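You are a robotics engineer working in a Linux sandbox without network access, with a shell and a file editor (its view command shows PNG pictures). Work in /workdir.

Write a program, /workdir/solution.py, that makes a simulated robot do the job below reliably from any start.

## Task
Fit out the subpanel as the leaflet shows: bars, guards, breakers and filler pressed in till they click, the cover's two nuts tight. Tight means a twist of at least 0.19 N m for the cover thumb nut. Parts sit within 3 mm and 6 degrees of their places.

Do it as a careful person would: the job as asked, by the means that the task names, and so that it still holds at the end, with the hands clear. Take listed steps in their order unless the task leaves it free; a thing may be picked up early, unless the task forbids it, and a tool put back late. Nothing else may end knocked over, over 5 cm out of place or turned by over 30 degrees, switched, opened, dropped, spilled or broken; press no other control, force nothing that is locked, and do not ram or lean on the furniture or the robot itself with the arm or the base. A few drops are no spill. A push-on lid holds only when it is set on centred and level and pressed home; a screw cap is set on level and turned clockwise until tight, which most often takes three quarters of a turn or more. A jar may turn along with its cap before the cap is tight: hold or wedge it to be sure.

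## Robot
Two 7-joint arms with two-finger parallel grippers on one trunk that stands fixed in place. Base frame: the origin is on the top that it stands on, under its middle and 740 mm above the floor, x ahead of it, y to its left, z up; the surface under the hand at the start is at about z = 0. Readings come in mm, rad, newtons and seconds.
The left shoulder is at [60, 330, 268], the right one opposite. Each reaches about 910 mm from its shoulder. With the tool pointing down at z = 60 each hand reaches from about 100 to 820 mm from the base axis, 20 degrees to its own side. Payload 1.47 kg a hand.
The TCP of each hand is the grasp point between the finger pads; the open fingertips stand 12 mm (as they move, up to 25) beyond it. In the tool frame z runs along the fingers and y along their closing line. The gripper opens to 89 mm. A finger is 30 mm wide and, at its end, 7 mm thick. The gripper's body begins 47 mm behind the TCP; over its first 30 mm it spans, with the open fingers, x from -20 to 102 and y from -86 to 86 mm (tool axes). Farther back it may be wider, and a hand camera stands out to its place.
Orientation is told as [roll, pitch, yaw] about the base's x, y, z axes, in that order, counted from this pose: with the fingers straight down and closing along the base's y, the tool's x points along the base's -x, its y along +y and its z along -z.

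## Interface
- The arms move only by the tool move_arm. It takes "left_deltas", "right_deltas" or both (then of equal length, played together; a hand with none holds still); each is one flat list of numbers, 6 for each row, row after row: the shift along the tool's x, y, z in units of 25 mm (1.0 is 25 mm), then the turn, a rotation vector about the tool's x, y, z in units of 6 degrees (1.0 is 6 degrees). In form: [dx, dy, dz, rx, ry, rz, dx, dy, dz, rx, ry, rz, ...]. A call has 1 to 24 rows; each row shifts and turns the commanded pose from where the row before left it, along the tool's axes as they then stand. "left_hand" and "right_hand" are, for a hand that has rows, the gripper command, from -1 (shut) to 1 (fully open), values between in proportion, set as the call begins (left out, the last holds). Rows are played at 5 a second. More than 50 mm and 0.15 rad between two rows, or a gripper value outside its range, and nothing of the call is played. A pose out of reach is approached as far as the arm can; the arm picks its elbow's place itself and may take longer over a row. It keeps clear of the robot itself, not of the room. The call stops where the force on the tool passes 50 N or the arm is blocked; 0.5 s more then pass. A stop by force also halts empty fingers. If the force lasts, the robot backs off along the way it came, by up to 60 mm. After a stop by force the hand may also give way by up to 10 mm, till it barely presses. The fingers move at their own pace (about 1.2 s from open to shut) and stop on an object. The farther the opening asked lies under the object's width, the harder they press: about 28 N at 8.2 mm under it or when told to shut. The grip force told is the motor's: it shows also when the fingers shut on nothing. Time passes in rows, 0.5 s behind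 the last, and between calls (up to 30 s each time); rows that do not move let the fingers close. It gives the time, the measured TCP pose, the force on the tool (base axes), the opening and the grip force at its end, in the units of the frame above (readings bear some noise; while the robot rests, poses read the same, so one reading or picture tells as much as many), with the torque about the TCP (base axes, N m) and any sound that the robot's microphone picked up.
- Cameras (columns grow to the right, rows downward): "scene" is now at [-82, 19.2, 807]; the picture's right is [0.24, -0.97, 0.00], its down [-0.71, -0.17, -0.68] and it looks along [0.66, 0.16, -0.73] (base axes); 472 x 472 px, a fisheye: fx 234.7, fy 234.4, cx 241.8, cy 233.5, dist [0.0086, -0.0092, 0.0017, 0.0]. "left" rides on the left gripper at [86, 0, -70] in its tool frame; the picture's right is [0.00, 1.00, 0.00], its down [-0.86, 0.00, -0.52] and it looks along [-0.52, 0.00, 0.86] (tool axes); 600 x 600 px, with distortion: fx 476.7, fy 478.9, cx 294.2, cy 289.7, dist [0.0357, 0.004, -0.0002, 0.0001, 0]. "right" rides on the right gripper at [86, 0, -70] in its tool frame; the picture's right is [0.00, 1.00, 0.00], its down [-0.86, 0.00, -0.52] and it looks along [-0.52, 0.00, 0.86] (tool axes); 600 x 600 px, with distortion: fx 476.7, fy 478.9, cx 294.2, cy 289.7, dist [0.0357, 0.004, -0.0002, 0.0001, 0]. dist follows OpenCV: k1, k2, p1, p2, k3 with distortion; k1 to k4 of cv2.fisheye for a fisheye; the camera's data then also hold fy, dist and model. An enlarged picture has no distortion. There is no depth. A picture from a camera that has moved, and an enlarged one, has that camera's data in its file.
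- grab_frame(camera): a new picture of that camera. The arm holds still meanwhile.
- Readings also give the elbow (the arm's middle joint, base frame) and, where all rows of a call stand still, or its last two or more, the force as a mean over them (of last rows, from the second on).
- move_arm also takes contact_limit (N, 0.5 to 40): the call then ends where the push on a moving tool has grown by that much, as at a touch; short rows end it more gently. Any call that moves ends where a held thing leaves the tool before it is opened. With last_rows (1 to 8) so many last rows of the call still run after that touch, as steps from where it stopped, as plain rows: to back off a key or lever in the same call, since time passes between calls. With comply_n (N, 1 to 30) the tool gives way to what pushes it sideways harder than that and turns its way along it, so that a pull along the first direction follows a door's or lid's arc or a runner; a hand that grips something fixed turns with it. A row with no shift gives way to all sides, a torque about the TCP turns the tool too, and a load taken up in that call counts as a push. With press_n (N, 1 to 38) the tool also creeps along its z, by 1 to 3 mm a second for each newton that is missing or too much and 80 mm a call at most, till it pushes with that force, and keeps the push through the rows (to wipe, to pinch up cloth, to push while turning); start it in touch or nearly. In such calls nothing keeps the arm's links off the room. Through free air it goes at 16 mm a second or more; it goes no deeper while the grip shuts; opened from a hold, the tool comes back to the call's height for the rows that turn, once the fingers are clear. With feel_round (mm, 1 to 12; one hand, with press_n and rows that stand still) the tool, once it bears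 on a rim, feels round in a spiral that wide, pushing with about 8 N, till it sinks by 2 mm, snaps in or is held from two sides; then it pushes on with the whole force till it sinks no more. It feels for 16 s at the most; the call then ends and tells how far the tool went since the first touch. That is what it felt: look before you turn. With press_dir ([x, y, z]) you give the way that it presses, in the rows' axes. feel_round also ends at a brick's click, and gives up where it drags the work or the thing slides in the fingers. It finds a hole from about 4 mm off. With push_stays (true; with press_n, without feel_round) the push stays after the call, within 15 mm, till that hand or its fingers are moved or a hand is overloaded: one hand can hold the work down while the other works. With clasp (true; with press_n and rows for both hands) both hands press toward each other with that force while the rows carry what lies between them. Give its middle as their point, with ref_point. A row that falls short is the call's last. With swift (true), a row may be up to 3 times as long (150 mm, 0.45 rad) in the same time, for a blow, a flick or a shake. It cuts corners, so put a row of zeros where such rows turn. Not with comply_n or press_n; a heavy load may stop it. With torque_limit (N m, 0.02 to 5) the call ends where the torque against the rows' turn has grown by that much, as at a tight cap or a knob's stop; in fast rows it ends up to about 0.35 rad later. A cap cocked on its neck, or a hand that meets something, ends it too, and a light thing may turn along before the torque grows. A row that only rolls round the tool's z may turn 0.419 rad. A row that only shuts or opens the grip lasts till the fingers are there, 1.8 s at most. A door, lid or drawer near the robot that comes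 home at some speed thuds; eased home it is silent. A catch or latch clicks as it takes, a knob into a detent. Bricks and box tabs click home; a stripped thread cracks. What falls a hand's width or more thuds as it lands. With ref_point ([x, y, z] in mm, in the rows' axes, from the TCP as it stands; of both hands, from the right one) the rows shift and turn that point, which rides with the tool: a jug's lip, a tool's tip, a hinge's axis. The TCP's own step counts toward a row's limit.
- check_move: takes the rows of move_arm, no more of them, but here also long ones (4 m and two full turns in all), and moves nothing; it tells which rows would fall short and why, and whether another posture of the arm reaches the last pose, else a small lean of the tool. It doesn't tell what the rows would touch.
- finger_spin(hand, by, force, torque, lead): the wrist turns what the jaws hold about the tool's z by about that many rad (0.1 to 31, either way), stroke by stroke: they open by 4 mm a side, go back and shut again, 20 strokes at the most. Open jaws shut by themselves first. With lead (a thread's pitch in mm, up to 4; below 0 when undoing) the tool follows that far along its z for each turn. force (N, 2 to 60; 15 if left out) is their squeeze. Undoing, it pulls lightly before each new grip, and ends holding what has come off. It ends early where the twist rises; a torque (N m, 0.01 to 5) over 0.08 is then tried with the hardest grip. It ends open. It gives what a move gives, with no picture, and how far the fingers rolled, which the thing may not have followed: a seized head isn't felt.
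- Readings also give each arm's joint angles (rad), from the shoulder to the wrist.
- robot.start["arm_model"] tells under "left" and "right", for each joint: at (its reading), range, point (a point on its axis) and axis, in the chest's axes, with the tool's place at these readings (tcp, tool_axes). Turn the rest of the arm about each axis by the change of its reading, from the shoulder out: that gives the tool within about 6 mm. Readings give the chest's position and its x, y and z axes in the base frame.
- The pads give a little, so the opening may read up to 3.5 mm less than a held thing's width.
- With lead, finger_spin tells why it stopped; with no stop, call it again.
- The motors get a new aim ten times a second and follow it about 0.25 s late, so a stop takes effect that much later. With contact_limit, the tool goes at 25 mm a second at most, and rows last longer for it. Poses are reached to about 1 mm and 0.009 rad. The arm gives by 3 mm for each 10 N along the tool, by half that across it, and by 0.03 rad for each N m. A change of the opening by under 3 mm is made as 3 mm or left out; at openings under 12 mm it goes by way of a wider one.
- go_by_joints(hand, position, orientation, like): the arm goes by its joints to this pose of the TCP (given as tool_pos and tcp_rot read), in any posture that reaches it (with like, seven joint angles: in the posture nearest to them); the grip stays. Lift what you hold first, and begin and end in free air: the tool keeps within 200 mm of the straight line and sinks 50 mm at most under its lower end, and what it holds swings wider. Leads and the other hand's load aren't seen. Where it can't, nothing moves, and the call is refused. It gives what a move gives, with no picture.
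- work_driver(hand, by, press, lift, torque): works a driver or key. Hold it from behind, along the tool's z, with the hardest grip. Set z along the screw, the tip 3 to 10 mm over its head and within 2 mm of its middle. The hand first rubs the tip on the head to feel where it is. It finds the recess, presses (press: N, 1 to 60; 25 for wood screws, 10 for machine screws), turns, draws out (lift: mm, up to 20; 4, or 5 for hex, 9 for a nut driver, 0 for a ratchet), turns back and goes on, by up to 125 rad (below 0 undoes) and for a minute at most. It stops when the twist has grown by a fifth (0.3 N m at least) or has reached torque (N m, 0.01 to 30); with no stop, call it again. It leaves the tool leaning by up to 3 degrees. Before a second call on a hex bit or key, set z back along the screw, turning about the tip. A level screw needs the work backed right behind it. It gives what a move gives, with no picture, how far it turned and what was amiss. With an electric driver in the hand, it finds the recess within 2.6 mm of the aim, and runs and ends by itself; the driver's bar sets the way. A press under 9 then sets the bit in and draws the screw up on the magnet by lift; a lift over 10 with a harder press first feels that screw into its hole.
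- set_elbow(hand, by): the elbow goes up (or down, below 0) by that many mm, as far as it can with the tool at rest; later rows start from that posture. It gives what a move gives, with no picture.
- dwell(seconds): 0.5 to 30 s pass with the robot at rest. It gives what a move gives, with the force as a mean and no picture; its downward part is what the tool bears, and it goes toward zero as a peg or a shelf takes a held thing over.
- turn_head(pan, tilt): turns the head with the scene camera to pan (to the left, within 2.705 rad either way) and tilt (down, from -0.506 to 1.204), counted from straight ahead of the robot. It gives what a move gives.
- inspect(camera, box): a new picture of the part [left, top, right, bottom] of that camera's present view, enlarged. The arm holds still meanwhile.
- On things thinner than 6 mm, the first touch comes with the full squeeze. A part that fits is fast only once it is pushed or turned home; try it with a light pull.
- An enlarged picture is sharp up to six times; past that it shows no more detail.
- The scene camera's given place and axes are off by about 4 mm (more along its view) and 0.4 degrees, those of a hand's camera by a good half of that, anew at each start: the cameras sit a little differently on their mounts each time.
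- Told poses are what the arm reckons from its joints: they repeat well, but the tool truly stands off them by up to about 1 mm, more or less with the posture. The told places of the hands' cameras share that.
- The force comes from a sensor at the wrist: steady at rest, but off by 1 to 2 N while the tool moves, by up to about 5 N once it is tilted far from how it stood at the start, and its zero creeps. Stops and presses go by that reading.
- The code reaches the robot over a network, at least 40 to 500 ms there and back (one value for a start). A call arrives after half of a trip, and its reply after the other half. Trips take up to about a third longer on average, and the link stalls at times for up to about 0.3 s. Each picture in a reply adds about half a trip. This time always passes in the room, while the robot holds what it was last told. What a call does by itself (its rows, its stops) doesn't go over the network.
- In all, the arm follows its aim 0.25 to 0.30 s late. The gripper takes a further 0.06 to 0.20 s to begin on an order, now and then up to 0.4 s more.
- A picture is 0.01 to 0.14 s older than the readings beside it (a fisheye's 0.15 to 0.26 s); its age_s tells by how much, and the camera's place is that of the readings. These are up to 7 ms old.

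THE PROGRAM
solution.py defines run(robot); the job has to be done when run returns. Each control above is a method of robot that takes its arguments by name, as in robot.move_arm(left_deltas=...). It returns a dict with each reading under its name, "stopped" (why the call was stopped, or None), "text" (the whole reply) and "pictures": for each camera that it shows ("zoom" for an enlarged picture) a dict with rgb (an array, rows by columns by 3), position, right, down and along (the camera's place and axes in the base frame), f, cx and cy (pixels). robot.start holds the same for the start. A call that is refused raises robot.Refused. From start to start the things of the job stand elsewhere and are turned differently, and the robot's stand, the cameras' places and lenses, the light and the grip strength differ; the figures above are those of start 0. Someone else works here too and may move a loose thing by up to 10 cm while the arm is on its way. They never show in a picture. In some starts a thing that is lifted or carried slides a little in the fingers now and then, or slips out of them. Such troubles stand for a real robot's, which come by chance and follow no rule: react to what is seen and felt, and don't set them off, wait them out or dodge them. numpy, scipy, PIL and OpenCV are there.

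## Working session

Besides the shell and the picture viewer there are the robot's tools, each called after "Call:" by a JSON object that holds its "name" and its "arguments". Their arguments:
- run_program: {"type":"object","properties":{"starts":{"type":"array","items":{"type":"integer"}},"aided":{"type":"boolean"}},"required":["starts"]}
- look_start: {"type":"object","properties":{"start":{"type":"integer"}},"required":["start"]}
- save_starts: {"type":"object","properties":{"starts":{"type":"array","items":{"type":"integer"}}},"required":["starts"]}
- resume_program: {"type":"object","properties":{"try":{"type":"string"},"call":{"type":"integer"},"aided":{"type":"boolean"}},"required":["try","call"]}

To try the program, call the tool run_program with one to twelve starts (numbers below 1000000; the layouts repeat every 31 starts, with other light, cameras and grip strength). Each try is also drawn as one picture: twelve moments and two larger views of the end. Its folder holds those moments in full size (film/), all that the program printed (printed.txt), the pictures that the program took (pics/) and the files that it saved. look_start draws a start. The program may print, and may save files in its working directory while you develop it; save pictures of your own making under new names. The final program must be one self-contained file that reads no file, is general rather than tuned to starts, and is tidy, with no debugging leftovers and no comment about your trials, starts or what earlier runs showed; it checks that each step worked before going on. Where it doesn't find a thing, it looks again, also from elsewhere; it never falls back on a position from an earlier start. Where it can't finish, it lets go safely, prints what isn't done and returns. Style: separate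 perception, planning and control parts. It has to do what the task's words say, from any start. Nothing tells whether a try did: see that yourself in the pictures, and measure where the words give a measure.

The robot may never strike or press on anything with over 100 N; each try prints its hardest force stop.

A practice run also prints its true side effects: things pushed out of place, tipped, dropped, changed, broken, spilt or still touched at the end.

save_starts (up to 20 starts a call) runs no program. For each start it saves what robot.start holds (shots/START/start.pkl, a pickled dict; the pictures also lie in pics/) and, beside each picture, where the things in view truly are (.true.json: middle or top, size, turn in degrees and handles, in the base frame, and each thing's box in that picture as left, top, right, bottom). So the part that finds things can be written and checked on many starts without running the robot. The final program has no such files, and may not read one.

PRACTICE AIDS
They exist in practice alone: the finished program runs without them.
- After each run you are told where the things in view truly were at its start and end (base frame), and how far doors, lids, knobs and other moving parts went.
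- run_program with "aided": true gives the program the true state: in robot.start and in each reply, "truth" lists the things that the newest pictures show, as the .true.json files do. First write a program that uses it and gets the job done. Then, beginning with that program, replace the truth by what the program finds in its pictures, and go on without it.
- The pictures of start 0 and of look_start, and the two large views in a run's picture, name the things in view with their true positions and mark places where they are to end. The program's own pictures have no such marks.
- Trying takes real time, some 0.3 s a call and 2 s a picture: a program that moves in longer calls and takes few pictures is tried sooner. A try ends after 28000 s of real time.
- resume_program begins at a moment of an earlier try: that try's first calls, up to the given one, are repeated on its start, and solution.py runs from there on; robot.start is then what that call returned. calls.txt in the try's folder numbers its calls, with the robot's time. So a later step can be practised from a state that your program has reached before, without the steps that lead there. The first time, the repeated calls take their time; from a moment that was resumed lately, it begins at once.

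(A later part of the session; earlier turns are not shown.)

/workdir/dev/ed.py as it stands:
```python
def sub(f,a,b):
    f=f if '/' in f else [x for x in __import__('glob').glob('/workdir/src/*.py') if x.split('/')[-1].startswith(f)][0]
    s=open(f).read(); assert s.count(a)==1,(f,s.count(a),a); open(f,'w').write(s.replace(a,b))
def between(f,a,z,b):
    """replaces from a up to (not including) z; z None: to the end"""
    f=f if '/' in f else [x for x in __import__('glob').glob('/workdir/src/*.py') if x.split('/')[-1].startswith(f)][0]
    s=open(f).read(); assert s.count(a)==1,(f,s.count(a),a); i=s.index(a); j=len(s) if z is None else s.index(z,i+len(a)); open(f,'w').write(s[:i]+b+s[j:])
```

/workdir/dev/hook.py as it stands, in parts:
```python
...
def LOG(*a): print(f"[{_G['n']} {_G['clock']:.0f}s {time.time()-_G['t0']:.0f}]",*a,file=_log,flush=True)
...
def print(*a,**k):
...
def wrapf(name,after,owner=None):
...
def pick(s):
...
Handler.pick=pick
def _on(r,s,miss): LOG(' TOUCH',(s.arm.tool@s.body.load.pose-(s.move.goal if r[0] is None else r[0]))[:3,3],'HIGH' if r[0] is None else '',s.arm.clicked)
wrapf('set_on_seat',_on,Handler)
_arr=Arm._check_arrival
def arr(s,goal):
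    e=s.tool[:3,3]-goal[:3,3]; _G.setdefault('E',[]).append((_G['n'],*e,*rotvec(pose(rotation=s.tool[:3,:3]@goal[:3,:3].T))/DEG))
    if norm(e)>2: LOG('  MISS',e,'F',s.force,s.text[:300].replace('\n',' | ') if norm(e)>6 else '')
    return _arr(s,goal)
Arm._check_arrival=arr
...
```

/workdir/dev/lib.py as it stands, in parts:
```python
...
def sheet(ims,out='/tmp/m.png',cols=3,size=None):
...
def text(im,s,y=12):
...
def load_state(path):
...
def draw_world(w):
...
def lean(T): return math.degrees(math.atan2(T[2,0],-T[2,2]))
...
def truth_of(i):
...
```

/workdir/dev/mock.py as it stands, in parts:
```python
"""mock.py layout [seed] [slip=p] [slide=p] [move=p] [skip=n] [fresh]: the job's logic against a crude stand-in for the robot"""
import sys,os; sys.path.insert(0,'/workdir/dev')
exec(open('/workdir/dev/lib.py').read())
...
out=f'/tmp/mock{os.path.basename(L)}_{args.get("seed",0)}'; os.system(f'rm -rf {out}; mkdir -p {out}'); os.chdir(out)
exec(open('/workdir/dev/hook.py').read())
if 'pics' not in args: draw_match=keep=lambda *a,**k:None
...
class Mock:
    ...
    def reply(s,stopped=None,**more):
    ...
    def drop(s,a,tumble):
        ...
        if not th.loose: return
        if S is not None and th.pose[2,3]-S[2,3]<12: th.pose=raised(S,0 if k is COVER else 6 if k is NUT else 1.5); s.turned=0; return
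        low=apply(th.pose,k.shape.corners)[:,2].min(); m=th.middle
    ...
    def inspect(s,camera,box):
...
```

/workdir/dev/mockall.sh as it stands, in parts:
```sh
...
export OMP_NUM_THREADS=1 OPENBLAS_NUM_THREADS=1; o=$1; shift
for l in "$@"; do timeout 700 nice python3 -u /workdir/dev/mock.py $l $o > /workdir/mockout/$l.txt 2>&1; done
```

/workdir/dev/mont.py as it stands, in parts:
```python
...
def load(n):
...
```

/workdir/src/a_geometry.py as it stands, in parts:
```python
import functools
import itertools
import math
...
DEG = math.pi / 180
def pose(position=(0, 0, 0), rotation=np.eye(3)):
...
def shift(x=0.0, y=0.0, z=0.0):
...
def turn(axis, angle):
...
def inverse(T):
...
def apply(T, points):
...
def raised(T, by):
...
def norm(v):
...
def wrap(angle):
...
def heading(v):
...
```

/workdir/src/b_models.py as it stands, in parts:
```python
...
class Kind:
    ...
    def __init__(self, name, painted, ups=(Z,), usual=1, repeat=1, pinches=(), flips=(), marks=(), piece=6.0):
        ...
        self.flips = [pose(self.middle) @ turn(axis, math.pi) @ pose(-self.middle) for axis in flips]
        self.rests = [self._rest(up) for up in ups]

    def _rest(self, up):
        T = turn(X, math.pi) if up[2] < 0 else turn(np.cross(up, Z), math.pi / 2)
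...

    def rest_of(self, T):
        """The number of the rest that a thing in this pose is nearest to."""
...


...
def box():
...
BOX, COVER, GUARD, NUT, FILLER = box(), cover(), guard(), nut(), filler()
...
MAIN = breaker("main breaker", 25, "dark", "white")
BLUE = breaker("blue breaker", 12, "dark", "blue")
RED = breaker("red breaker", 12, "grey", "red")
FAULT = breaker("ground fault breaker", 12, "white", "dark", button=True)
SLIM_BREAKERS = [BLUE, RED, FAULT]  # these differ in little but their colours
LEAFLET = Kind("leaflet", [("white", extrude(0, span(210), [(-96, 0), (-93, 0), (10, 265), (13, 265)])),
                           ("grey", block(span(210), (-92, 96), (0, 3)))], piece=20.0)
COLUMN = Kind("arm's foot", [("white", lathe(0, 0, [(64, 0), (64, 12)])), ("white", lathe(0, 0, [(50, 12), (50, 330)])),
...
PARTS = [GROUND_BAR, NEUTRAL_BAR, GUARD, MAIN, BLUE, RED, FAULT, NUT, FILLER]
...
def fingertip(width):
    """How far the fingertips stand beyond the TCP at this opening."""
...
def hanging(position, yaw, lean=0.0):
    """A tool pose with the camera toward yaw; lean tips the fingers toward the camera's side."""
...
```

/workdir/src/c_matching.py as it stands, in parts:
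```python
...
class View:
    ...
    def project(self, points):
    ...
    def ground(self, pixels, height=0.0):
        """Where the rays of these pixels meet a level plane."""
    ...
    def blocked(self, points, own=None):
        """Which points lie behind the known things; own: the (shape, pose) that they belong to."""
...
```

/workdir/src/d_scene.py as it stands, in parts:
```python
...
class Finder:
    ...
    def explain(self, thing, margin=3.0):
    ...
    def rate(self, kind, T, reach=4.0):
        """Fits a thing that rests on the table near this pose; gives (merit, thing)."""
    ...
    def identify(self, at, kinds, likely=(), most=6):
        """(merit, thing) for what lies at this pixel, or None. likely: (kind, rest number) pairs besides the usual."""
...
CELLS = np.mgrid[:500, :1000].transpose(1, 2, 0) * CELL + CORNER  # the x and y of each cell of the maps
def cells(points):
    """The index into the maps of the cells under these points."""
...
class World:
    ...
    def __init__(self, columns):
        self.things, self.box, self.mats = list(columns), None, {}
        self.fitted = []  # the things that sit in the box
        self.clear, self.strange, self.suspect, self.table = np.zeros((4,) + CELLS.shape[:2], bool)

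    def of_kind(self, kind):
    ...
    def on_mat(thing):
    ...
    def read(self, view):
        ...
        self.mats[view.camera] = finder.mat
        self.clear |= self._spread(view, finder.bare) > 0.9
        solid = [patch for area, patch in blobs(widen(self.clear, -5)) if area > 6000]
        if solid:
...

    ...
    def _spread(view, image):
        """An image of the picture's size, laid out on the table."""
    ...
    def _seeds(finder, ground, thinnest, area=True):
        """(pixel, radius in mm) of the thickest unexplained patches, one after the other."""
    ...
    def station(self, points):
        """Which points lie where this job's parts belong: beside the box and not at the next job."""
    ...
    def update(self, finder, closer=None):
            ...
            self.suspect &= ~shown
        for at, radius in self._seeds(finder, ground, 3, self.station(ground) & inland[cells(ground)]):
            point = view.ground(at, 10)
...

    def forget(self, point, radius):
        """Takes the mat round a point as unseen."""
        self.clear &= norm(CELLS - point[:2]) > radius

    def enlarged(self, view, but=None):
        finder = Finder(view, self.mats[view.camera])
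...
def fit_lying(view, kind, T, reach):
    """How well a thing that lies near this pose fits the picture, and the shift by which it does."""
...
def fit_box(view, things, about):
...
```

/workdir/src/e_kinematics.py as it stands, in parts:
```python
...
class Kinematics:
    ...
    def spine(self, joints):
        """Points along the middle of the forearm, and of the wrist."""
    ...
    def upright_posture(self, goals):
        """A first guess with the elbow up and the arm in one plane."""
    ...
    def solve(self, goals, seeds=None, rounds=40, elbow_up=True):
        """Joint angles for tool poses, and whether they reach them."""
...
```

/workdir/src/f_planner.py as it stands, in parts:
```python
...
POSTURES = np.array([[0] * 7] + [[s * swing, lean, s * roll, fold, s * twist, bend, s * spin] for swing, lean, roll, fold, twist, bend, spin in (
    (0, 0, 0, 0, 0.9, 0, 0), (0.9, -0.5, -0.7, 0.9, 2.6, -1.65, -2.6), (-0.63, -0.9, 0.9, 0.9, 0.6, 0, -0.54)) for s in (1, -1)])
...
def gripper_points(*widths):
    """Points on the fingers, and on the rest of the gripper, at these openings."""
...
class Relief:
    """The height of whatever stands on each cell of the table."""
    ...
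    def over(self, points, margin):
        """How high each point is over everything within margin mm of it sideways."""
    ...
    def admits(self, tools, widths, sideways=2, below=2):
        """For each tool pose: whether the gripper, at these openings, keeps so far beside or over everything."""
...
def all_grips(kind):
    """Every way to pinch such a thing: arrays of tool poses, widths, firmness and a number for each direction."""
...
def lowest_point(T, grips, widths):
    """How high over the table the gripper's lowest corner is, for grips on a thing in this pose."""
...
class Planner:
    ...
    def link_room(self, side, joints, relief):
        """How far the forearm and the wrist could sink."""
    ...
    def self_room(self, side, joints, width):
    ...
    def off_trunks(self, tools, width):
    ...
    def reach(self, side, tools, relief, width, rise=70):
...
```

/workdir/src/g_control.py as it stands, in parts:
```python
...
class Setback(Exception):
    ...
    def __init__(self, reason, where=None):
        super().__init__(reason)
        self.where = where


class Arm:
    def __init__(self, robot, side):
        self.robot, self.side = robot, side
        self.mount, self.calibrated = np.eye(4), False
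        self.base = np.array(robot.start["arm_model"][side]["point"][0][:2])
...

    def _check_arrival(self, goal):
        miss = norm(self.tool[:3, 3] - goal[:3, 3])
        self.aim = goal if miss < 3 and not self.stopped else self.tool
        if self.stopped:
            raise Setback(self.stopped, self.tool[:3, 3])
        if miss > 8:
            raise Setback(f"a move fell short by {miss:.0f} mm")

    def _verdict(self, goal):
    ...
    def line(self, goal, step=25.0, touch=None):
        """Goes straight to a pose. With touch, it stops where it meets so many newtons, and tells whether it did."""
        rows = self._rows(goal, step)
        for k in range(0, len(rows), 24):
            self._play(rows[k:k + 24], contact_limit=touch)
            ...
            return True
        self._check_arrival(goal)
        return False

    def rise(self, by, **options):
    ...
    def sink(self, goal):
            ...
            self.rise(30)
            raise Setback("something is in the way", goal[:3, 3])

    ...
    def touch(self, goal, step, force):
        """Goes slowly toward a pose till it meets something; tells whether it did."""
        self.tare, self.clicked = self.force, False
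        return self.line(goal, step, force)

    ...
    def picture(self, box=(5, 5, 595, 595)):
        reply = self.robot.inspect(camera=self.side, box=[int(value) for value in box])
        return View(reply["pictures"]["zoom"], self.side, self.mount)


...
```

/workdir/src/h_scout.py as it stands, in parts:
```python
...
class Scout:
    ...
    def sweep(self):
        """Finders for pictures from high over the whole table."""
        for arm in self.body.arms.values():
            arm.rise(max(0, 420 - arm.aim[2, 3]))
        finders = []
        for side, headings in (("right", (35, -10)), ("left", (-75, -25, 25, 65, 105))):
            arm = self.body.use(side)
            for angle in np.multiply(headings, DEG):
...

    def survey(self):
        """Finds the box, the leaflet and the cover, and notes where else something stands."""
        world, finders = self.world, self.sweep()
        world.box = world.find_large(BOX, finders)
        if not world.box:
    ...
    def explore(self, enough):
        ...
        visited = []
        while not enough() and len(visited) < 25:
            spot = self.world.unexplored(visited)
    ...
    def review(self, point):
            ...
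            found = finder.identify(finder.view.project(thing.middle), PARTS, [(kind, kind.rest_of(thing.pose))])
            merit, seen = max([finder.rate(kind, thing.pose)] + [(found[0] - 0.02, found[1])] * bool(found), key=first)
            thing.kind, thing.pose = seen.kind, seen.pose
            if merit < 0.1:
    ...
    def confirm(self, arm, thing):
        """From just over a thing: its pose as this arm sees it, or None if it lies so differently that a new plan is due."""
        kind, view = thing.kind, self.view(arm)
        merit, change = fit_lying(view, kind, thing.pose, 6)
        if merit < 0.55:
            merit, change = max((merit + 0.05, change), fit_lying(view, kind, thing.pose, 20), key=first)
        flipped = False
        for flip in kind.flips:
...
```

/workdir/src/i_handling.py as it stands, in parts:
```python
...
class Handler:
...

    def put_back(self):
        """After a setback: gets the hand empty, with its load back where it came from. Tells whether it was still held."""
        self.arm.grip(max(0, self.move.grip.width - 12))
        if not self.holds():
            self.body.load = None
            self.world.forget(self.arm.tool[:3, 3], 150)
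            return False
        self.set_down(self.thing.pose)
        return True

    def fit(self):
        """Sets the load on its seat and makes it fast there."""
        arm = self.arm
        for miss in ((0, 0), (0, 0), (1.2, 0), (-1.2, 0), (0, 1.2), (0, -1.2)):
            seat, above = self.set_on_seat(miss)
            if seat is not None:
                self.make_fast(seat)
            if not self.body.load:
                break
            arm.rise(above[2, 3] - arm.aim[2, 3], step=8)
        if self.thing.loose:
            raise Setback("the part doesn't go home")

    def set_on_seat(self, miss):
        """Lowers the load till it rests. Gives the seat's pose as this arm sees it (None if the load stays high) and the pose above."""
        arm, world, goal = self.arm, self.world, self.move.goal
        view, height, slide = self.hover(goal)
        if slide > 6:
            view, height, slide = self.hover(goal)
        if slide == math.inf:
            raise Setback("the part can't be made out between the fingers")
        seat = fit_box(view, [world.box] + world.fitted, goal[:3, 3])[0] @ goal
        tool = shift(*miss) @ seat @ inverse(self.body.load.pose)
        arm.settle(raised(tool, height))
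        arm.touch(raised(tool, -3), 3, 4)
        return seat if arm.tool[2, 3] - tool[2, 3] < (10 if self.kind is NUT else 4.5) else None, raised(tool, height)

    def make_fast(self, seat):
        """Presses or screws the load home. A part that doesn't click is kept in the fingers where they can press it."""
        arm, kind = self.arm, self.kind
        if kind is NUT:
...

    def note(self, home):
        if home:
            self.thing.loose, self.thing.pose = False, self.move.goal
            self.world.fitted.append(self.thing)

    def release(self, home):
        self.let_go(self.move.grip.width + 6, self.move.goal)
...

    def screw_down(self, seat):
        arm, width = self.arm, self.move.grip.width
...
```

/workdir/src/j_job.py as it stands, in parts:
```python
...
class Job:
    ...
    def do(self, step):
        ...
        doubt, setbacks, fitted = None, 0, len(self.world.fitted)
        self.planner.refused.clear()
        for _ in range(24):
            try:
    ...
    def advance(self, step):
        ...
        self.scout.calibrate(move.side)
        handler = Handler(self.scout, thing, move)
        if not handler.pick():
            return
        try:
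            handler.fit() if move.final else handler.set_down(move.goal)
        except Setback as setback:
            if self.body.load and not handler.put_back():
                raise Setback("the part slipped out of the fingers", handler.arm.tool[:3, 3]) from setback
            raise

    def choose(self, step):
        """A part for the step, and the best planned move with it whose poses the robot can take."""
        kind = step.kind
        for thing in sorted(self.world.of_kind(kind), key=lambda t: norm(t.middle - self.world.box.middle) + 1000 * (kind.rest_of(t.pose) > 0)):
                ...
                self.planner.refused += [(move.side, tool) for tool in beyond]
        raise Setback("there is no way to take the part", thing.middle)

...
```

```bash
cd /workdir; cat > /tmp/e.py <<'E'
import sys; sys.path.insert(0,'/workdir/dev')
from ed import *
sub('b_','''SLIM_BREAKERS = [BLUE, RED, FAULT]  # these differ in little but their colours
''','''SLIM_BREAKERS = [BLUE, RED, FAULT]  # these differ in little but their colours
BREAKERS = [MAIN] + SLIM_BREAKERS
''')
# ---- control
sub('g_','''        self.where = where

''','''        self.where = where


class Obstacle(Setback):
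    """The arm or the tool met something on its way."""

''')
sub('g_','''        if self.stopped:
            raise Setback(self.stopped, self.tool[:3, 3])
        if miss > 8:
            raise Setback(f"a move fell short by {miss:.0f} mm")
''','''        if self.stopped:
            raise (Setback if "left the tool" in self.stopped else Obstacle)(self.stopped, self.tool[:3, 3])
        if miss > 8:
            raise Obstacle(f"a move fell short by {miss:.0f} mm")
''')
sub('g_','''            raise Setback("something is in the way", goal[:3, 3])''','''            raise Obstacle("something is in the way", goal[:3, 3])''')
sub('g_','''        self.tare, self.clicked = self.force, False
''','''        self.tare = self.force
''')
sub('g_','''        reply = self.robot.inspect(camera=self.side, box=[int(value) for value in box])
''','''        reply = self.robot.inspect(camera=self.side, box=[int(value) for value in box])
        self.clicked |= "snap" in str(reply.get("heard"))
''')
# ---- scouting
sub('h_','''        for arm in self.body.arms.values():
            arm.rise(max(0, 420 - arm.aim[2, 3]))
        finders = []
''','''        finders = []
''')
sub('h_','''        world, finders = self.world, self.sweep()
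''','''        for arm in self.body.arms.values():
            with contextlib.suppress(Setback):
                arm.rise(max(0, 420 - arm.aim[2, 3]))
        world, finders = self.world, self.sweep()
''')
sub('a_','import functools\n','import contextlib\nimport functools\n')
sub('h_','''            merit, seen = max([finder.rate(kind, thing.pose)] + [(found[0] - 0.02, found[1])] * bool(found), key=first)
''','''            merit, seen = finder.rate(kind, thing.pose)
            if found and found[0] > merit + 0.02:
                merit, seen = found
''')
sub('h_','''        kind, view = thing.kind, self.view(arm)
        merit, change = fit_lying(view, kind, thing.pose, 6)
''','''        kind, view = thing.kind, self.view(arm)
        if view.blocked(apply(thing.pose, kind.shape.middle)).mean() > 0.75:
            return thing.pose
        merit, change = fit_lying(view, kind, thing.pose, 6)
''')
sub('h_','len(visited) < 25','len(visited) < 16')
sub('d_','''        self.fitted = []  # the things that sit in the box
''','''        self.fitted = []  # the things that sit in the box
        self.puzzles = []  # spots where something was seen from near by but not made out
''')
between('d_','''        for at, radius in self._seeds(finder, ground, 3,''','''        self.clear |= self._spread(view, finder.bare) > 0.9
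        self.strange[shown]''','''        patience = len(self.puzzles) + 6 if closer else 0
        for at, radius in self._seeds(finder, ground, 3, self.station(ground) & inland[cells(ground)]):
            point, found = view.ground(at, 10), None
            if 3.5 < radius < 45 and len(self.puzzles) < patience and sum(norm(point - spot) < 20 for spot in self.puzzles) < 3:
                near = self.enlarged(closer(point))
                found = near.identify(near.view.project(point), PARTS)
                if not found or found[0] < (0.22 if norm(at - view.centre) < 70 else 0.42):
                    found = self.puzzles.append(point)
            if found:
                self.things.append(found[1])
                finder.explain(found[1])
            elif radius < 45:
                self.suspect |= norm(CELLS - point[:2]) < 10
''')
sub('d_','''                    found = self.puzzles.append(point)
''','''                    self.puzzles.append(point)
                    found = None
''')
sub('d_','''        self.clear &= norm(CELLS - point[:2]) > radius
''','''        self.clear &= norm(CELLS - point[:2]) > radius
        self.puzzles[:] = [spot for spot in self.puzzles if norm((spot - point)[:2]) > radius]
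''')
# ---- handling
between('i_','    def put_back(self):','    def note(self, home):','''    def put_back(self):
        """After a setback: gets the hand empty, with its load on the mat. Tells whether it was still held."""
        arm, planner, grip = self.arm, self.body.planner, self.move.grip
        goal = self.thing.pose if self.world.on_mat(self.thing) else None
        for _ in range(5):
            arm.grip(max(0, grip.width - 12))
            if not self.holds():
                self.body.load = None
                return False
            if goal is not None:
                with contextlib.suppress(Setback):
                    self.set_down(goal)
                if not self.body.load:
                    return True
                planner.refused.append((arm.side, goal @ grip.tool))
            rest = self.kind.grounded(self.move.goal)
            goal = next(planner.places(arm.side, self.kind, rest, grip, self.move.opening, arm.tool[:3, 3], Relief(self.world)), None)
        with contextlib.suppress(Setback):
            arm.touch(raised(arm.aim, -arm.aim[2, 3]), 5, 4)
        self.let_go(self.move.opening, arm.tool @ self.body.load.pose)
        return True

    def fit(self, step):
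        """Sets the load on its seat and makes it fast there."""
        arm, kind = self.arm, self.kind
        aside = pose(1.5 * step.aside * self.world.box.pose[:3, 0])
        for miss in ((0, 0), (0, 0), (1.2, 0), (-1.2, 0), (0, 1.2), (0, -1.2)):
            seat, height = self.line_up()
            tool, short = shift(*miss) @ seat @ inverse(self.body.load.pose), self.shortfall()
            arm.settle(aside @ raised(tool, height))
            arm.clicked = False
            arm.touch(raised(tool, short or -3), 3, 10 if kind in BREAKERS + [FILLER] else 4)
            if arm.tool[2, 3] - tool[2, 3] < short + (10 if kind is NUT else 4.5):
                self.make_fast(seat, short)
            if not self.body.load:
                break
            arm.rise(tool[2, 3] + height - arm.aim[2, 3], step=8)
        if self.thing.loose:
            raise Setback("the part doesn't go home")

    def line_up(self):
        """Brings the load over its seat. Gives the seat's pose as this arm sees it, and the height."""
        world, goal = self.world, self.move.goal
        view, height, slide = self.hover(goal)
        if slide > 6:
            view, height, slide = self.hover(goal)
        if slide == math.inf:
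            raise Setback("the part can't be made out between the fingers")
        return fit_box(view, [world.box] + world.fitted, goal[:3, 3])[0] @ goal, height

    def shortfall(self):
        """How far over its seat a breaker has to be let go, where the fingers have no room beside its neighbours."""
        points = apply(self.move.goal @ inverse(self.body.load.pose), gripper_points(self.move.grip.width)[0])
        points = points + np.arange(4, 40)[:, None, None] * Z
        clash = [thing.kind.shape.holds(apply(inverse(thing.pose), points), 0.5).any(1) for thing in self.world.fitted if thing.kind in BREAKERS]
        return 6 + np.nonzero(clash)[1].max() if self.kind in BREAKERS and np.any(clash) else 0

    def make_fast(self, seat, short):
        """Presses or screws the load home. A part that doesn't click is kept in the fingers where they can press it."""
        arm, kind = self.arm, self.kind
        if kind is NUT:
            self.screw_down(seat)
        elif kind is COVER:
            self.release()
            self.note(self.scout.locate(arm, self.thing, seat) < 6)
        elif short or kind in BARS or kind is GUARD:  # bars and guards would slide in the fingers under the whole push
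            if not short:
                arm.press(FORCES[:1])
            self.release(short)
            if self.thing.loose:
                self.press_on_top(seat)
        else:
            arm.press(FORCES)
            if arm.clicked:
                self.release()

''')
between('i_','    def release(self, home):','    def screw_down','''    def release(self, short=0):
        self.let_go(self.move.grip.width + 6, self.move.goal)
        self.note(self.arm.clicked)
        self.arm.rise(22 + short, step=8)

    def press_on_top(self, seat):
        arm, corners = self.arm, self.kind.shape.corners
        spot = corners[corners[:, 2] > self.kind.shape.high[2] - 0.1].mean(0)
        top = hanging(apply(seat, spot + fingertip(0) * Z), heading(arm.aim[:, 0]))
        arm.grip(0)
        arm.line(raised(top, max(6, arm.aim[2, 3] - top[2, 3])))
        arm.touch(raised(top, -3), 2, 4)
        arm.press(FORCES)
        self.note(arm.clicked)
        arm.rise(15, step=8)
        if self.thing.loose:
            self.scout.locate(arm, self.thing, seat)

''')
sub('i_','''        if home:
            self.thing.loose''','''        if home and self.thing.loose:
            self.thing.loose''')
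between('b_','    def _rest(self, up):','    def rest_of','''    def grounded(self, T):
        """A pose turned like this one, in which the thing lies on the table over the origin."""
        middle = apply(T, self.middle)
        return shift(-middle[0], -middle[1], -apply(T, self.shape.corners)[:, 2].min()) @ T

''')
sub('b_','''        self.rests = [self._rest(up) for up in ups]''','''        self.rests = [self.grounded(turn(X, math.pi) if up[2] < 0 else turn(np.cross(up, Z), math.pi / 2)) for up in ups]''')
between('j_','        handler = Handler(self.scout, thing, move)','    def choose','''        handler = Handler(self.scout, thing, move)
        try:
            if handler.pick():
                handler.fit(step) if move.final else handler.set_down(move.goal)
        except Setback as setback:
            if isinstance(setback, Obstacle):
                self.planner.refused.append((move.side, (move.goal if self.body.load else thing.pose) @ move.grip.tool))
            where = handler.arm.tool[:3, 3]
            if self.body.load and not handler.put_back():
                raise Setback("the part slipped out of the fingers", where) from setback
            raise

''')
sub('j_','''        raise Setback("there is no way to take the part", thing.middle)''','''        self.planner.refused.clear()
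        raise Setback("there is no way to take the part", thing.middle)''')
H='/workdir/dev/hook.py'
between(H,"def _on(r,s,miss)","_arr=Arm","""_touch=Arm.touch
def touch(s,goal,step,force):
    r=_touch(s,goal,step,force); LOG(' TOUCH',r,(s.tool-goal)[:3,3],s.clicked); return r
Arm.touch=touch
wrapf('shortfall',lambda r,s:r and LOG(' SHORT',r),Handler)
""")
E
python3 /tmp/e.py; cat /tmp/p0.txt /tmp/p1.txt | grep -E "^(2[4-9]|30) " | cut -c1-330; export OMP_NUM_THREADS=1 OPENBLAS_NUM_THREADS=1; timeout 550 python3 dev/mock.py 3 2>&1 | tail -20
```

```text
24 ground[1:-0>-0/w16 2:-7>83/w16 R0:75>-15/w13 RF]25s neutral[2:-7>83/w16 2:52>52/w13 F]15s guard[^F] red[R1:0>0/w64 R0:-23>67/w72 RF]10s nut[0:-38>-38/w24 RF] filler[^0:0>0/w12 F] moves 28 92s
26 ground[1:-0>-0/w16 2:-7>83/w16 0:-30>60/w13 RF]27s neutral[2:-38>52/w16 F]10s blue[^0:52>-38/w72 F] cover[RF] nut[^F] nut[F^] moves 25 79s
25 ground[FAIL(597,750 r1)]14s neutral[2:-7>83/w16 2:52>52/w13 F]19s red[1:23>23/w72 0:-23>67/w72 F]11s moves 23 82s
27 ground[2:-7>83/w16 0:52>-38/w13 RF]16s red[^0:52>-38/w72 F] ground[1:30>30/w64 0:-23>67/w72 F]9s nut[^0:7>7/w24 F] nut[F^] moves 24 66s
MOCK HIT gripper on main breaker 1.2 [329.37  36.62  84.84] UNGUARDED
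MOCK HIT gripper on blue breaker 1.2 [329.23  -6.57  84.91] UNGUARDED
MOCK HIT gripper on blue breaker 1.2 [328.96 -77.63  84.92] UNGUARDED
MOCK HIT gripper on red breaker 1.2 [329.13 -31.98  84.97] UNGUARDED
MOCK let go high red breaker 37.90427260399381
MOCK set down on something red breaker
MOCK FORCE STOP
MOCK HIT gripper on ground fault breaker 1.2 [ 328.9  -108.19   85.06] UNGUARDED
left 0 failed [] calls 716 clock 1548.1899888999037 real 214
MOCK END 3 loose: [] cpu 168
```

```bash
cd /workdir; grep -n "main" /tmp/mock3_0/log.txt | head -20 | cut -c1-200; awk '/MOVE main.*final/{f=1} f{print; if(++n>22) exit}' /tmp/mock3_0/log.txt | cut -c1-220
```

```text
138:[265 358s 93] STEP main breaker in bay 1
139:[267 358s 102] MOVE main breaker left from [464.59 164.37  25.  ] r1 rest 0 lean -23>67 w 72/86 to [600. 412.   0.]
142:[273 368s 104]  pregrasp main breaker [ 0.1  -0.1   0.24  0.02 -0.01 -0.03] sup 0.62 seen 163
143:[273 368s 104]  pregrasp main breaker [-0.01  0.01 -0.01  0.   -0.02 -0.02] sup 0.50 seen 165
148:[282 387s 107]  in hand main breaker [ 0.1  -0.01  0.12 -0.03 -0.04 -0.02] sup 0.53 seen 160 [0.05 0.08 0.14]
153:[286 394s 107] STEP main breaker in bay 1
154:[288 394s 109] MOVE main breaker left from [600.  412.   36.5] r0 final lean 0>0 w 42/56 to [329.35  36.54  19.  ]
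157:[295 410s 111]  pregrasp main breaker [ 0.02  0.02  0.27  0.08 -0.    0.  ] sup 0.55 seen 177
158:[295 410s 112]  pregrasp main breaker [ 0.02  0.02  0.27  0.08 -0.    0.01] sup 0.55 seen 177
159:[295 410s 112]  pregrasp main breaker [ 0.    0.    0.02  0.05 -0.    0.01] sup 0.44 seen 178
163:[304 430s 116]  in hand main breaker [ 0.06  0.    0.08  0.02 -0.    0.01] sup 0.67 seen 145 [0.05 0.06 0.18]
172:[311 439s 117] MOCK HIT gripper on main breaker 1.2 [329.37  36.62  84.84] UNGUARDED
[288 394s 109] MOVE main breaker left from [600.  412.   36.5] r0 final lean 0>0 w 42/56 to [329.35  36.54  19.  ]
[290 398s 110]    move_arm l {'left_hand': 0.26} p [593.4 436.5 154.9] F [0. 0. 0.] M [0 0 0] w 56.0  
[294 409s 111]    move_arm l {'contact_limit': 8} p [600.  412.  105.1] F [0. 0. 0.] M [0 0 0] w 56.0  
[295 410s 111]  pregrasp main breaker [ 0.02  0.02  0.27  0.08 -0.    0.  ] sup 0.55 seen 177
[295 410s 112]  pregrasp main breaker [ 0.02  0.02  0.27  0.08 -0.    0.01] sup 0.55 seen 177
[295 410s 112]  pregrasp main breaker [ 0.    0.    0.02  0.05 -0.    0.01] sup 0.44 seen 178
[297 414s 112]    move_arm l {'contact_limit': 8} p [600.  412.   70.4] F [0. 0. 0.] M [0 0 0] w 56.0  
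[298 416s 112]    move_arm l {'left_hand': -0.33} p [600.  412.   70.4] F [0. 0. 0.] M [0 0 0] w 41.7  
[303 429s 115]    move_arm l {'contact_limit': 8} p [329.3  36.5 110.8] F [0. 0. 0.] M [0 0 0] w 41.7  
[304 430s 116]  in hand main breaker [ 0.06  0.    0.08  0.02 -0.    0.01] sup 0.67 seen 145 [0.05 0.06 0.18]
[304 430s 116]  box fit [ 0.02  0.01  0.11 -0.13 -0.13 -0.  ] sup 0.58 seen 531
[306 434s 117]    move_arm l {'contact_limit': 10} p [329.4  36.6  90.9] F [0.  0.  8.3] M [0 0 0] w 41.7  
[306 434s 117]   MISS [ 0.03 -0.02  4.56] F [0.  0.  8.3] 
[306 434s 117]  TOUCH False [ 0.03 -0.02  4.56] False
[307 435s 117]    move_arm l {} p [329.4  36.6  90.9] F [ 0.  0. 12.] M [0 0 0] w 41.7  
[308 437s 117]    move_arm l {} p [329.4  36.6  90.9] F [ 0.  0. 22.] M [0 0 0] w 41.7  
[309 438s 117]    move_arm l {} p [329.4  36.6  89.4] F [ 0.   0.  28.3] M [0 0 0] w 41.7 {'heard': 'snap'} 
[310 439s 117]    move_arm l {} p [329.4  36.6  89.4] F [0.  0.  8.3] M [0 0 0] w 41.7  
[311 439s 117] MOCK HIT gripper on main breaker 1.2 [329.37  36.62  84.84] UNGUARDED
[311 441s 117]    move_arm l {'left_hand': 0.08} p [329.4  36.6  86.1] F [0.  0.  2.3] M [0 0 0] w 48.0  
[312 443s 117]   MISS [ 0.   0.  -4.6] F [0. 0. 0.] 
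[312 443s 117] STEP blue breaker in bay 3
[314 443s 125] MOVE blue breaker left from [443.2 283.2  12. ] r1 rest 0 lean -23>67 w 72/86 to [584. 412.   0.]
```

```bash
cd /workdir; cat > /tmp/e.py <<'E'
import sys; sys.path.insert(0,'/workdir/dev')
from ed import *
sub('g_','''    def _check_arrival(self, goal):
        miss = norm(self.tool[:3, 3] - goal[:3, 3])
''','''    def _check_arrival(self, goal, push=0.0):
        miss = norm(self.tool[:3, 3] - goal[:3, 3]) - GIVE * push
''')
sub('g_','''        rows = self._rows(goal, step)
        for k in range(0, len(rows), 24):''','''        rows, before = self._rows(goal, step), self.force
        for k in range(0, len(rows), 24):''')
sub('g_','''        self._check_arrival(goal)
        return False
''','''        self._check_arrival(goal, norm(self.force - before) if touch else 0)
        return False
''')
H='/workdir/dev/hook.py'
sub(H,"def arr(s,goal):","def arr(s,goal,*a):"); sub(H,"return _arr(s,goal)","return _arr(s,goal,*a)")
sub('/workdir/dev/mock.py',"th.pose[2,3]-S[2,3]<12:","th.pose[2,3]-S[2,3]<26:")
E
python3 /tmp/e.py; export OMP_NUM_THREADS=1 OPENBLAS_NUM_THREADS=1; (timeout 550 python3 dev/mock.py 3 skip=4 > /tmp/mo.txt 2>&1 &); cat /tmp/p0.txt /tmp/p1.txt | grep -E "^(2[8-9]|30) " | cut -c1-330; cat > /tmp/t3.py <<'E'
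import sys; sys.path.insert(0,'/workdir/dev')
from lib import *
ims=[]
for L,at in ((4,(603,647)),(16,(365,215)),(1,(462,376)),(1,(142,391)),(25,(597,750))):
    w,P,steps,_=load_state(f'states/L{L}.pkl'); im=draw_world(w); i,j=cells(np.array([*at,0])); i,j=499-i,999-j
    cv2.circle(im,(int(j),int(i)),22,(255,0,255),1); ims.append(text(im[max(0,i-130):i+130,max(0,j-130):j+130],f'L{L} box {w.box.pose[:2,3]}'))
sheet(ims,cols=3,size=400)
E
python3 /tmp/t3.py
```

```text
28 ground[2:-22>68/w16 0:-30>60/w13 F]21s neutral[2:-15>75/w16 2:52>52/w13 F]15s cover[RF] nut[RF] moves 23 77s
30 ground[2:-22>68/w16 0:-30>60/w13 F]16s blue[1:-0>-0/w64 0:-23>67/w72 F]11s red[^0:-23>67/w72 F] red[^0:-23>67/w72 F] nut[RF] nut[RF] filler[0:-0>-0/w12 RF] moves 25 63s
29 ground[2:-7>83/w16 0:60>-30/w13 F]16s neutral[2:-7>83/w16 2:60>60/w13 F]18s guard[^F] blue[1:0>0/w72 0:-23>67/w72 F]14s red[1:0>0/w72 0:-30>60/w72 F]11s cover[RF] nut[RF] no near nut filler[^0:-0>-0/w12 F] moves 26 94s
```

View /tmp/m.png

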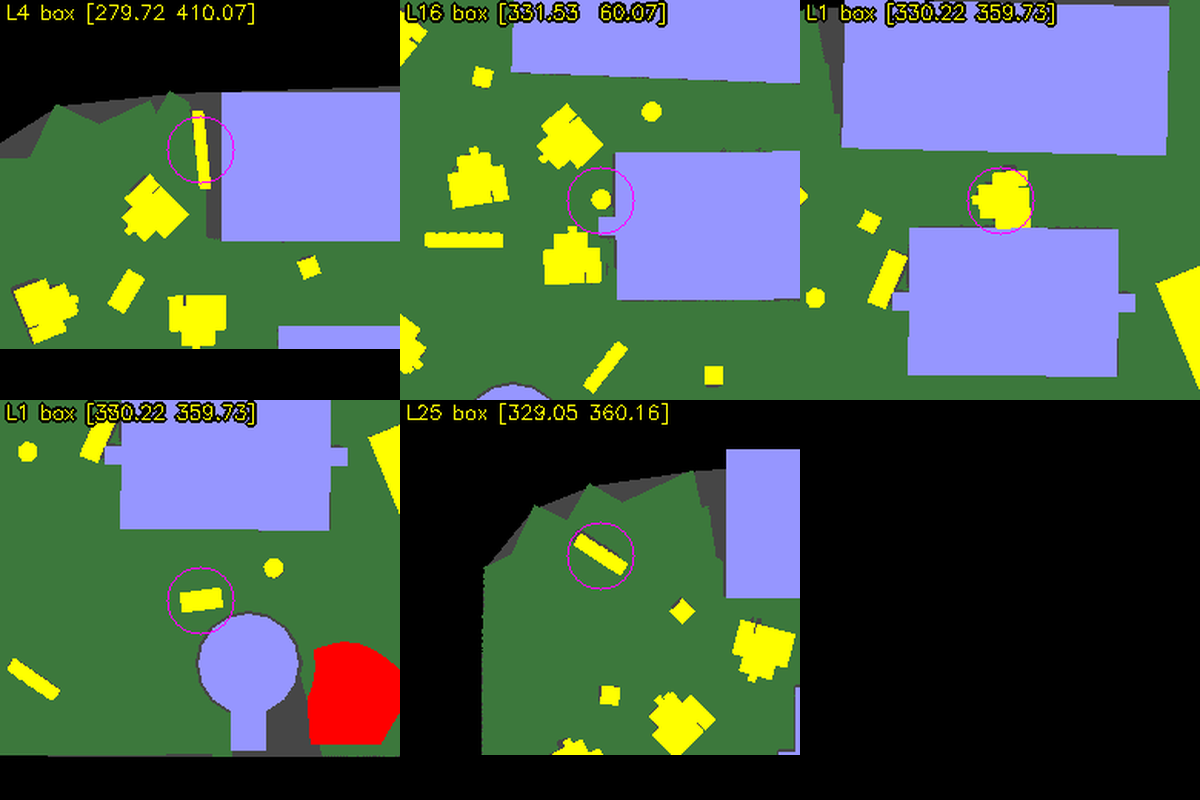

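```bash
cd /workdir; export OMP_NUM_THREADS=1 OPENBLAS_NUM_THREADS=1; cat /tmp/mo.txt; cat > dev/t_why.py <<'E'
import sys; sys.path.insert(0,'/workdir/dev')
from lib import *
def setup(L,at):
    w,P,steps,_=load_state(f'states/L{L}.pkl' if str(L).isdigit() else L); th=min([t for t in w.things if t.loose],key=lambda t:norm(t.middle[:2]-at))
    for st in steps:
        if st.kind is th.kind: break
        c=w.of_kind(st.kind)
        if c: c[0].pose=w.box.pose@st.seat; c[0].loose=False
    return w,P,th,st
def why(L,at):
    w,P,th,st=setup(L,at); kind,T=th.kind,th.pose
    R=Relief(w,th); tools,widths,firm,fam=all_grips(kind); a=T[2]@tools
    keep=np.nonzero((a[:,2]<0.01)&(np.abs(a[:,1])<0.1))[0]; keep=keep[lowest_point(T,tools[keep],widths[keep])>2.5]
    print(L,kind.name,th.middle,'rest',kind.rest_of(T),'r foot %.0f'%norm(th.middle[:2]-(60,330)),'in box frame',apply(inverse(w.box.pose),th.middle)); out={}
    for n in np.unique(fam[keep]):
        k=keep[fam[keep]==n]; k=k[np.unique(np.floor(tools[k,:3,3]/5),axis=0,return_index=True)[1]]; wd=float(widths[k[0]]); G=T@tools[k].astype(float); op=min(89,wd+8)
        ok=R.admits(G,(wd,op),2); c='.'
        if ok.any():
            G=G[ok][np.argsort(-firm[k][ok])]; G[:,:3,:3]=Rotation.from_matrix(G[:,:3,:3]).as_matrix(); t=P.off_trunks(G,op)>0; c='k' if t.any() else 't'; G=G[t]; G=G[::1+len(G)//6]
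            if len(G): l,r=[np.isfinite(P.reach(s,G,R,op)[1]).any() for s in ('left','right')]; c='B' if l and r else 'L' if l else 'R' if r else c
        g=T@tools[k[0]]; out.setdefault((wd,round(heading(g[:3,1])/DEG)),{})[round(lean(g)/7.5)]=c
    for key,v in sorted(out.items()):
        s=''.join(v.get(i,' ') for i in range(-12,13))
        print('   w%.0f y%4d'%key,s[:12]+'|'+s[12]+'|'+s[13:])
    for n,r in enumerate(kind.rests): print('  rest',n,[(s,round(lean(T@g.tool)),g.width) for c,s,g,o in P.pickable(kind,T,r,R)][:6])
if __name__=='__main__':
    for a in sys.argv[1:]:
        s,x,y=a.split(','); why(s,np.array([float(x),float(y)]))
E
python3 dev/t_why.py 4,603,647 16,365,215 1,462,376 1,142,391 25,597,750
```

```text
4 neutral bar [603.87 647.     8.45] rest 3 r foot 630 in box frame [-236.69  324.33    8.45]
   w13 y -84        kkkkk|k|.........   
   w13 y  96        .....|.|kkkkkkkkk   
  rest 0 []
  rest 1 []
  rest 2 []
  rest 3 []
16 nut [365.7  215.07   7.  ] rest 0 r foot 327 in box frame [-154.75   35.31    7.  ]
   w24 y-170        .....|.|.....  ..   
   w24 y-140        .....|.|.....  ..   
   w24 y-110        .....|.|.....  ..   
   w24 y -80        .....|.|.........   
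   w24 y -50        .....|.|.........   
   w24 y -20        .....|.|.........   
   w24 y  10        .....|.|.........   
   w24 y  40        .....|.|.........   
   w24 y  70        .....|.|.........   
   w24 y 100        .....|.|.....  ..   
   w24 y 130        .....|.|.....  ..   
   w24 y 160        .....|.|.....  ..   
  rest 0 []
  rest 1 []
  rest 2 []
1 main breaker [462.3  376.15  25.  ] rest 1 r foot 405 in box frame [-17.07 132.    25.  ]
   w42 y-176      .......|.|........... 
   w42 y   4      .......|.|........... 
   w64 y -86      .......|.|LLLLL...... 
   w64 y  94      ...LLkk|k|kkk........ 
   w72 y-176      .......|.|........... 
   w72 y   4      .......|.|........... 
  rest 0 []
  rest 1 []
  rest 2 []
  rest 3 []
  rest 4 []
1 filler [142.64 391.25   9.  ] rest 0 r foot 103 in box frame [ -30.6  -187.73    9.  ]
   w12 y-172        .....|.|LkkkLLkkk   
   w12 y   8        LkkkL|.|.........   
   w32 y -82        ....t|.|.........   
   w32 y  98        .....|.|.........   
   w52 y -82        ....t|t|...... ..   
   w52 y  98        .....|.|...... ..   
  rest 0 []
  rest 1 []
  rest 2 []
25 ground bar [597.96 750.01   6.5 ] rest 1 r foot 683 in box frame [-390.57  267.87    6.5 ]
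   w16 y -33        kkkLL|L|LLLLLLL..   
   w16 y 147        LLLLL|L|LLkkkkkkk   
   w72 y-123        .kLLL|L|LLLLLLLL    
   w72 y  57        LLLLL|L|LLLkkkkk.   
  rest 0 []
  rest 1 [('left', 0, 16.0), ('left', 7, 16.0), ('left', 0, 16.0), ('left', -7, 16.0), ('left', -7, 16.0), ('left', -15, 16.0)]
  rest 2 [('left', 0, 16.0)]
  rest 3 []
```

```bash
cd /workdir; export OMP_NUM_THREADS=1 OPENBLAS_NUM_THREADS=1; cat /tmp/mo.txt; grep MOVE runs/029_start35/log.txt | head -6 | cut -c1-150; cat > /tmp/t4.py <<'E'
import sys; sys.path.insert(0,'/workdir/dev')
from t_why import *
def detail(P,side,T,R,width,rise=70):
    arm=P.arms[side]; tools=T[None]
    for change in POSTURES:
        j,lo=arm.solve(tools,wrap(arm.upright_posture(tools)+change),30,not change[2]); ab,hi=arm.solve(raised(tools,rise),j,8,False)
        if lo[0]: print('    ',side[0],j[0],'hi',hi[0],'d %.2f'%np.abs(ab-j).max(),'spare %.2f'%min(np.minimum(q-arm.low,arm.high-q).min() for q in (j,ab)),'self',P.self_room(side,j,width),P.self_room(side,ab,width),'link',P.link_room(side,j,R))
if __name__=='__main__':
    w,P,th,st=setup(25,np.array([597,750])); R=Relief(w,th)
    for g in st.grips[:4]:
        T=w.box.pose@st.seat@g.tool; print(T[:3,3],heading(T[:,0])/DEG,[P.reach(s,T,R,19)[1] for s in P.arms]); detail(P,'left',T,R,19)
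    print(list(itertools.islice((g[:3,3] for g in P.places('left',th.kind,th.kind.rests[1],*P.pickable(th.kind,th.pose,th.kind.rests[1],R)[0][2:],th.middle,R)),3)))
    w,P,th,st=setup(4,np.array([603,647])); R=Relief(w,th)
    for l in (-30,-45,-60):
        T=hanging(th.middle+(0,0,25),-174*DEG,l*DEG); print(T[:3,2]); detail(P,'left',T,R,21)
E
python3 /tmp/t4.py
```

```text
left 0 failed [] calls 507 clock 1192.2427747730187 real 79
MOCK END 3 loose: [] cpu 80
[58 124s 560] MOVE ground bar left from [249.39 603.8    6.5 ] r1 rest 2 lean -7>83 w 16/30 to [282.19 900.16  36.  ]
[77 164s 664] MOVE ground bar left from [280. 892.  36.] r2 rest 0 lean -38>52 w 13/27 to [520. 844.   0.]
[99 203s 770] MOVE ground bar left from [520.   844.     8.45] r0 final lean 0>0 w 13/27 to [214.79 375.55  37.  ]
[126 244s 897] MOVE ground bar left from [520.94 844.74   8.45] r0 final lean 0>0 w 13/27 to [214.79 375.55  37.  ]
[165 295s 1062] MOVE ground bar left from [214.79 375.55  45.45] r0 rest 0 lean -0>-0 w 72/86 to [472. 140.   0.]
[197 342s 1206] MOVE ground bar left from [209.51 377.29  45.45] r0 rest 0 lean -0>-0 w 72/86 to [472. 140.   0.]
[262.96 325.33  68.45] -90.15241648318228 [array([1.06]), array([inf])]
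     l [ 1.11 -0.15 -0.99  2.66  2.91 -0.57  1.88] hi True d 0.29 spare 0.08 self [59.82] [59.82] link [115.15]
     l [-1.06 -0.15  0.99  2.66 -2.91 -0.57  1.3 ] hi True d 0.29 spare 0.08 self [52.58] [43.28] link [115.15]
[262.96 325.33  68.45] 89.8475835168177 [array([1.06]), array([0.72])]
     l [ 1.11 -0.15 -0.99  2.66  2.91 -0.57 -1.26] hi True d 0.29 spare 0.08 self [59.82] [59.82] link [115.15]
     l [-1.06 -0.15  0.99  2.66 -2.91 -0.57 -1.84] hi True d 0.29 spare 0.08 self [53.87] [43.28] link [115.15]
[262.99 335.33  68.45] -90.15241648318228 [array([1.06]), array([inf])]
     l [ 1.06 -0.15 -0.99  2.66  2.91 -0.57  1.83] hi True d 0.29 spare 0.08 self [59.72] [59.72] link [115.15]
     l [-1.11 -0.15  0.99  2.66 -2.91 -0.57  1.25] hi True d 0.29 spare 0.08 self [51.72] [43.37] link [115.15]
[262.99 335.33  68.45] 89.8475835168177 [array([1.06]), array([1.])]
     l [ 1.06 -0.15 -0.99  2.66  2.91 -0.57 -1.31] hi True d 0.29 spare 0.08 self [59.72] [59.72] link [115.15]
     l [-1.11 -0.15  0.99  2.66 -2.91 -0.57 -1.89] hi True d 0.29 spare 0.08 self [51.95] [43.26] link [115.15]
[array([501.81, 723.84,   6.5 ]), array([499.77, 724.68,   6.5 ]), array([498.02, 726.02,   6.5 ])]
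[ 0.5   0.05 -0.87]
     l [-0.6   0.62  0.11  1.92  0.9   0.19  1.86] hi True d 0.17 spare 0.96 self [266.49] [265.26] link [-80.66]
     l [-0.52  0.62  0.01  1.91  1.01  0.22  1.79] hi True d 0.19 spare 1.01 self [267.45] [265.67] link [-80.66]
     l [-0.83  0.64  0.33  1.97  0.49  0.1   2.15] hi True d 0.17 spare 0.76 self [258.51] [258.75] link [-80.66]
     l [-0.9   0.94  0.45  1.28  2.99 -0.52 -0.49] hi True d 0.13 spare 0.00 self [279.35] [279.33] link [-80.66]
     l [-0.82  0.92  0.27  1.28 -2.99 -0.52 -0.71] hi True d 0.13 spare 0.00 self [280.92] [281.25] link [-80.66]
     l [-1.06  0.7   0.5   1.99 -0.2   0.07  2.71] hi True d 0.15 spare 0.29 self [253.12] [249.42] link [-80.66]
     l [ 1.8  -0.87 -2.38  1.91 -0.99  0.22 -2.99] hi False d 0.26 spare 0.00 self [267.36] [266.35] link [-80.66]
[ 0.7   0.07 -0.71]
     l [-1.3   0.87  0.76  2.11  0.04 -0.28  2.28] hi True d 0.18 spare 0.65 self [233.72] [225.66] link [-16.88]
     l [-0.54  0.63  0.01  1.89  1.92  0.32  0.88] hi True d 0.29 spare 1.07 self [268.16] [264.88] link [-16.88]
     l [-1.2   0.82  0.52  2.06 -0.66 -0.3   2.99] hi True d 0.23 spare 0.00 self [246.81] [234.67] link [-16.88]
     l [-1.22  0.92  0.73  1.6   2.99 -0.16 -0.67] hi True d 0.13 spare 0.00 self [270.83] [270.67] link [-16.88]
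     l [-1.23  0.93  0.68  1.6  -2.99 -0.16 -0.98] hi True d 0.16 spare 0.00 self [271.25] [271.67] link [-16.88]
     l [-1.32  0.89  0.83  2.11  0.24 -0.28  2.07] hi True d 0.20 spare 0.86 self [233.34] [226.43] link [-16.88]
     l [ 1.91 -0.83 -2.56  2.08 -0.48 -0.29  2.81] hi True d 0.18 spare 0.13 self [254.65] [250.42] link [-16.88]
[ 0.86  0.09 -0.5 ]
     l [-0.65  0.63  0.02  1.98  2.32  0.62  0.43] hi True d 0.17 spare 0.68 self [264.01] [260.06] link [8.95]
     l [-0.63  0.63  0.    1.98  2.32  0.63  0.44] hi True d 0.17 spare 0.68 self [263.84] [259.91] link [8.95]
     l [ 1.74 -0.93 -2.28  1.85  2.48  0.21 -0.26] hi True d 0.14 spare 0.51 self [269.85] [269.01] link [8.95]
     l [-1.72  1.42  1.11  1.8  -2.69  0.13 -1.91] hi True d 0.22 spare 0.31 self [259.71] [255.33] link [8.95]
     l [-1.66  1.46  1.27  2.13  0.42 -0.55  1.32] hi True d 0.21 spare 0.54 self [221.82] [206.37] link [7.09]
     l [ 1.73 -1.08 -2.4   2.12 -0.47 -0.56  2.52] hi True d 0.18 spare 0.39 self [251.53] [241.99] link [-31.41]
```

```bash
cd /workdir; export OMP_NUM_THREADS=1 OPENBLAS_NUM_THREADS=1; cat > /tmp/t5.py <<'E'
import sys; sys.path.insert(0,'/workdir/dev')
from t_why import *
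w,P,th,st=setup(4,np.array([603,647])); R=Relief(w,th); arm=P.arms['left']
print([o for o in truth_of(4)+truth_of(35) if 'bar' in o['name'] or 'leaf' in o['name']]); print([t.pose[:3,3] for t in w.things if t.kind is LEAFLET])
for l in (30,45,60):
    T=hanging(th.middle+(-30,-3,15),6*DEG,l*DEG)[None]; j,lo=arm.solve(T,None,30); f,wr=arm.spine(j); print(l,lo,j); print(np.c_[f[0],R.over(f[0],56)-62].round().tolist()); print(np.c_[wr[0],R.over(wr[0],46)-52].round().tolist())
E
python3 /tmp/t5.py
```

```text
[{'name': 'neutral bar', 'centre': [46.0, 450.0, 7.0], 'size': [100.0, 13.0, 16.0], 'yaw': 62.0, 'tilt': 90, 'foot_top_z': [0.0, 13.0], 'box': [-19, 107, -4, 135]}, {'name': 'ground bar', 'centre': [248.0, 604.0, 7.0], 'size': [72.0, 13.0, 16.0], 'yaw': 0.0, 'tilt': 90, 'foot_top_z': [0.0, 13.0], 'box': [149, 281, 177, 348]}]
[array([582.04, 409.24,   0.  ])]
30 [ True] [[-0.63  0.59  0.13  2.    1.07  0.16 -1.47]]
[[453.0, 555.0, 234.0, 117.0], [428.0, 544.0, 276.0, 148.0], [404.0, 534.0, 318.0, 190.0], [380.0, 523.0, 361.0, 232.0], [355.0, 513.0, 403.0, 275.0], [331.0, 502.0, 445.0, 317.0], [306.0, 491.0, 488.0, 359.0], [414.0, 555.0, 211.0, 83.0], [380.0, 543.0, 259.0, 131.0], [368.0, 530.0, 320.0, 192.0]]
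[[492.0, 635.0, 166.0, -16.0], [469.0, 633.0, 205.0, 83.0], [447.0, 631.0, 244.0, 142.0]]
45 [ True] [[-1.39  0.87  0.79  2.21 -0.   -0.33 -0.88]]
[[372.0, 564.0, 164.0, 35.0], [345.0, 573.0, 205.0, 76.0], [318.0, 583.0, 245.0, 117.0], [290.0, 593.0, 286.0, 158.0], [263.0, 602.0, 327.0, 198.0], [236.0, 612.0, 367.0, 302.0], [208.0, 622.0, 408.0, 346.0], [345.0, 590.0, 139.0, 11.0], [309.0, 604.0, 185.0, 73.0], [288.0, 604.0, 245.0, 180.0]]
[[458.0, 632.0, 140.0, 33.0], [426.0, 628.0, 172.0, 70.0], [395.0, 625.0, 204.0, 102.0]]
60 [ True] [[-0.69  0.6   0.02  2.07  2.32  0.68 -2.77]]
[[399.0, 597.0, 208.0, 96.0], [381.0, 584.0, 253.0, 125.0], [364.0, 571.0, 298.0, 169.0], [346.0, 557.0, 342.0, 214.0], [328.0, 544.0, 387.0, 259.0], [310.0, 530.0, 432.0, 303.0], [292.0, 517.0, 476.0, 348.0], [396.0, 555.0, 194.0, 66.0], [374.0, 534.0, 246.0, 118.0], [354.0, 537.0, 306.0, 178.0]]
[[432.0, 629.0, 106.0, 4.0], [393.0, 625.0, 128.0, 26.0], [354.0, 621.0, 151.0, 49.0]]
```

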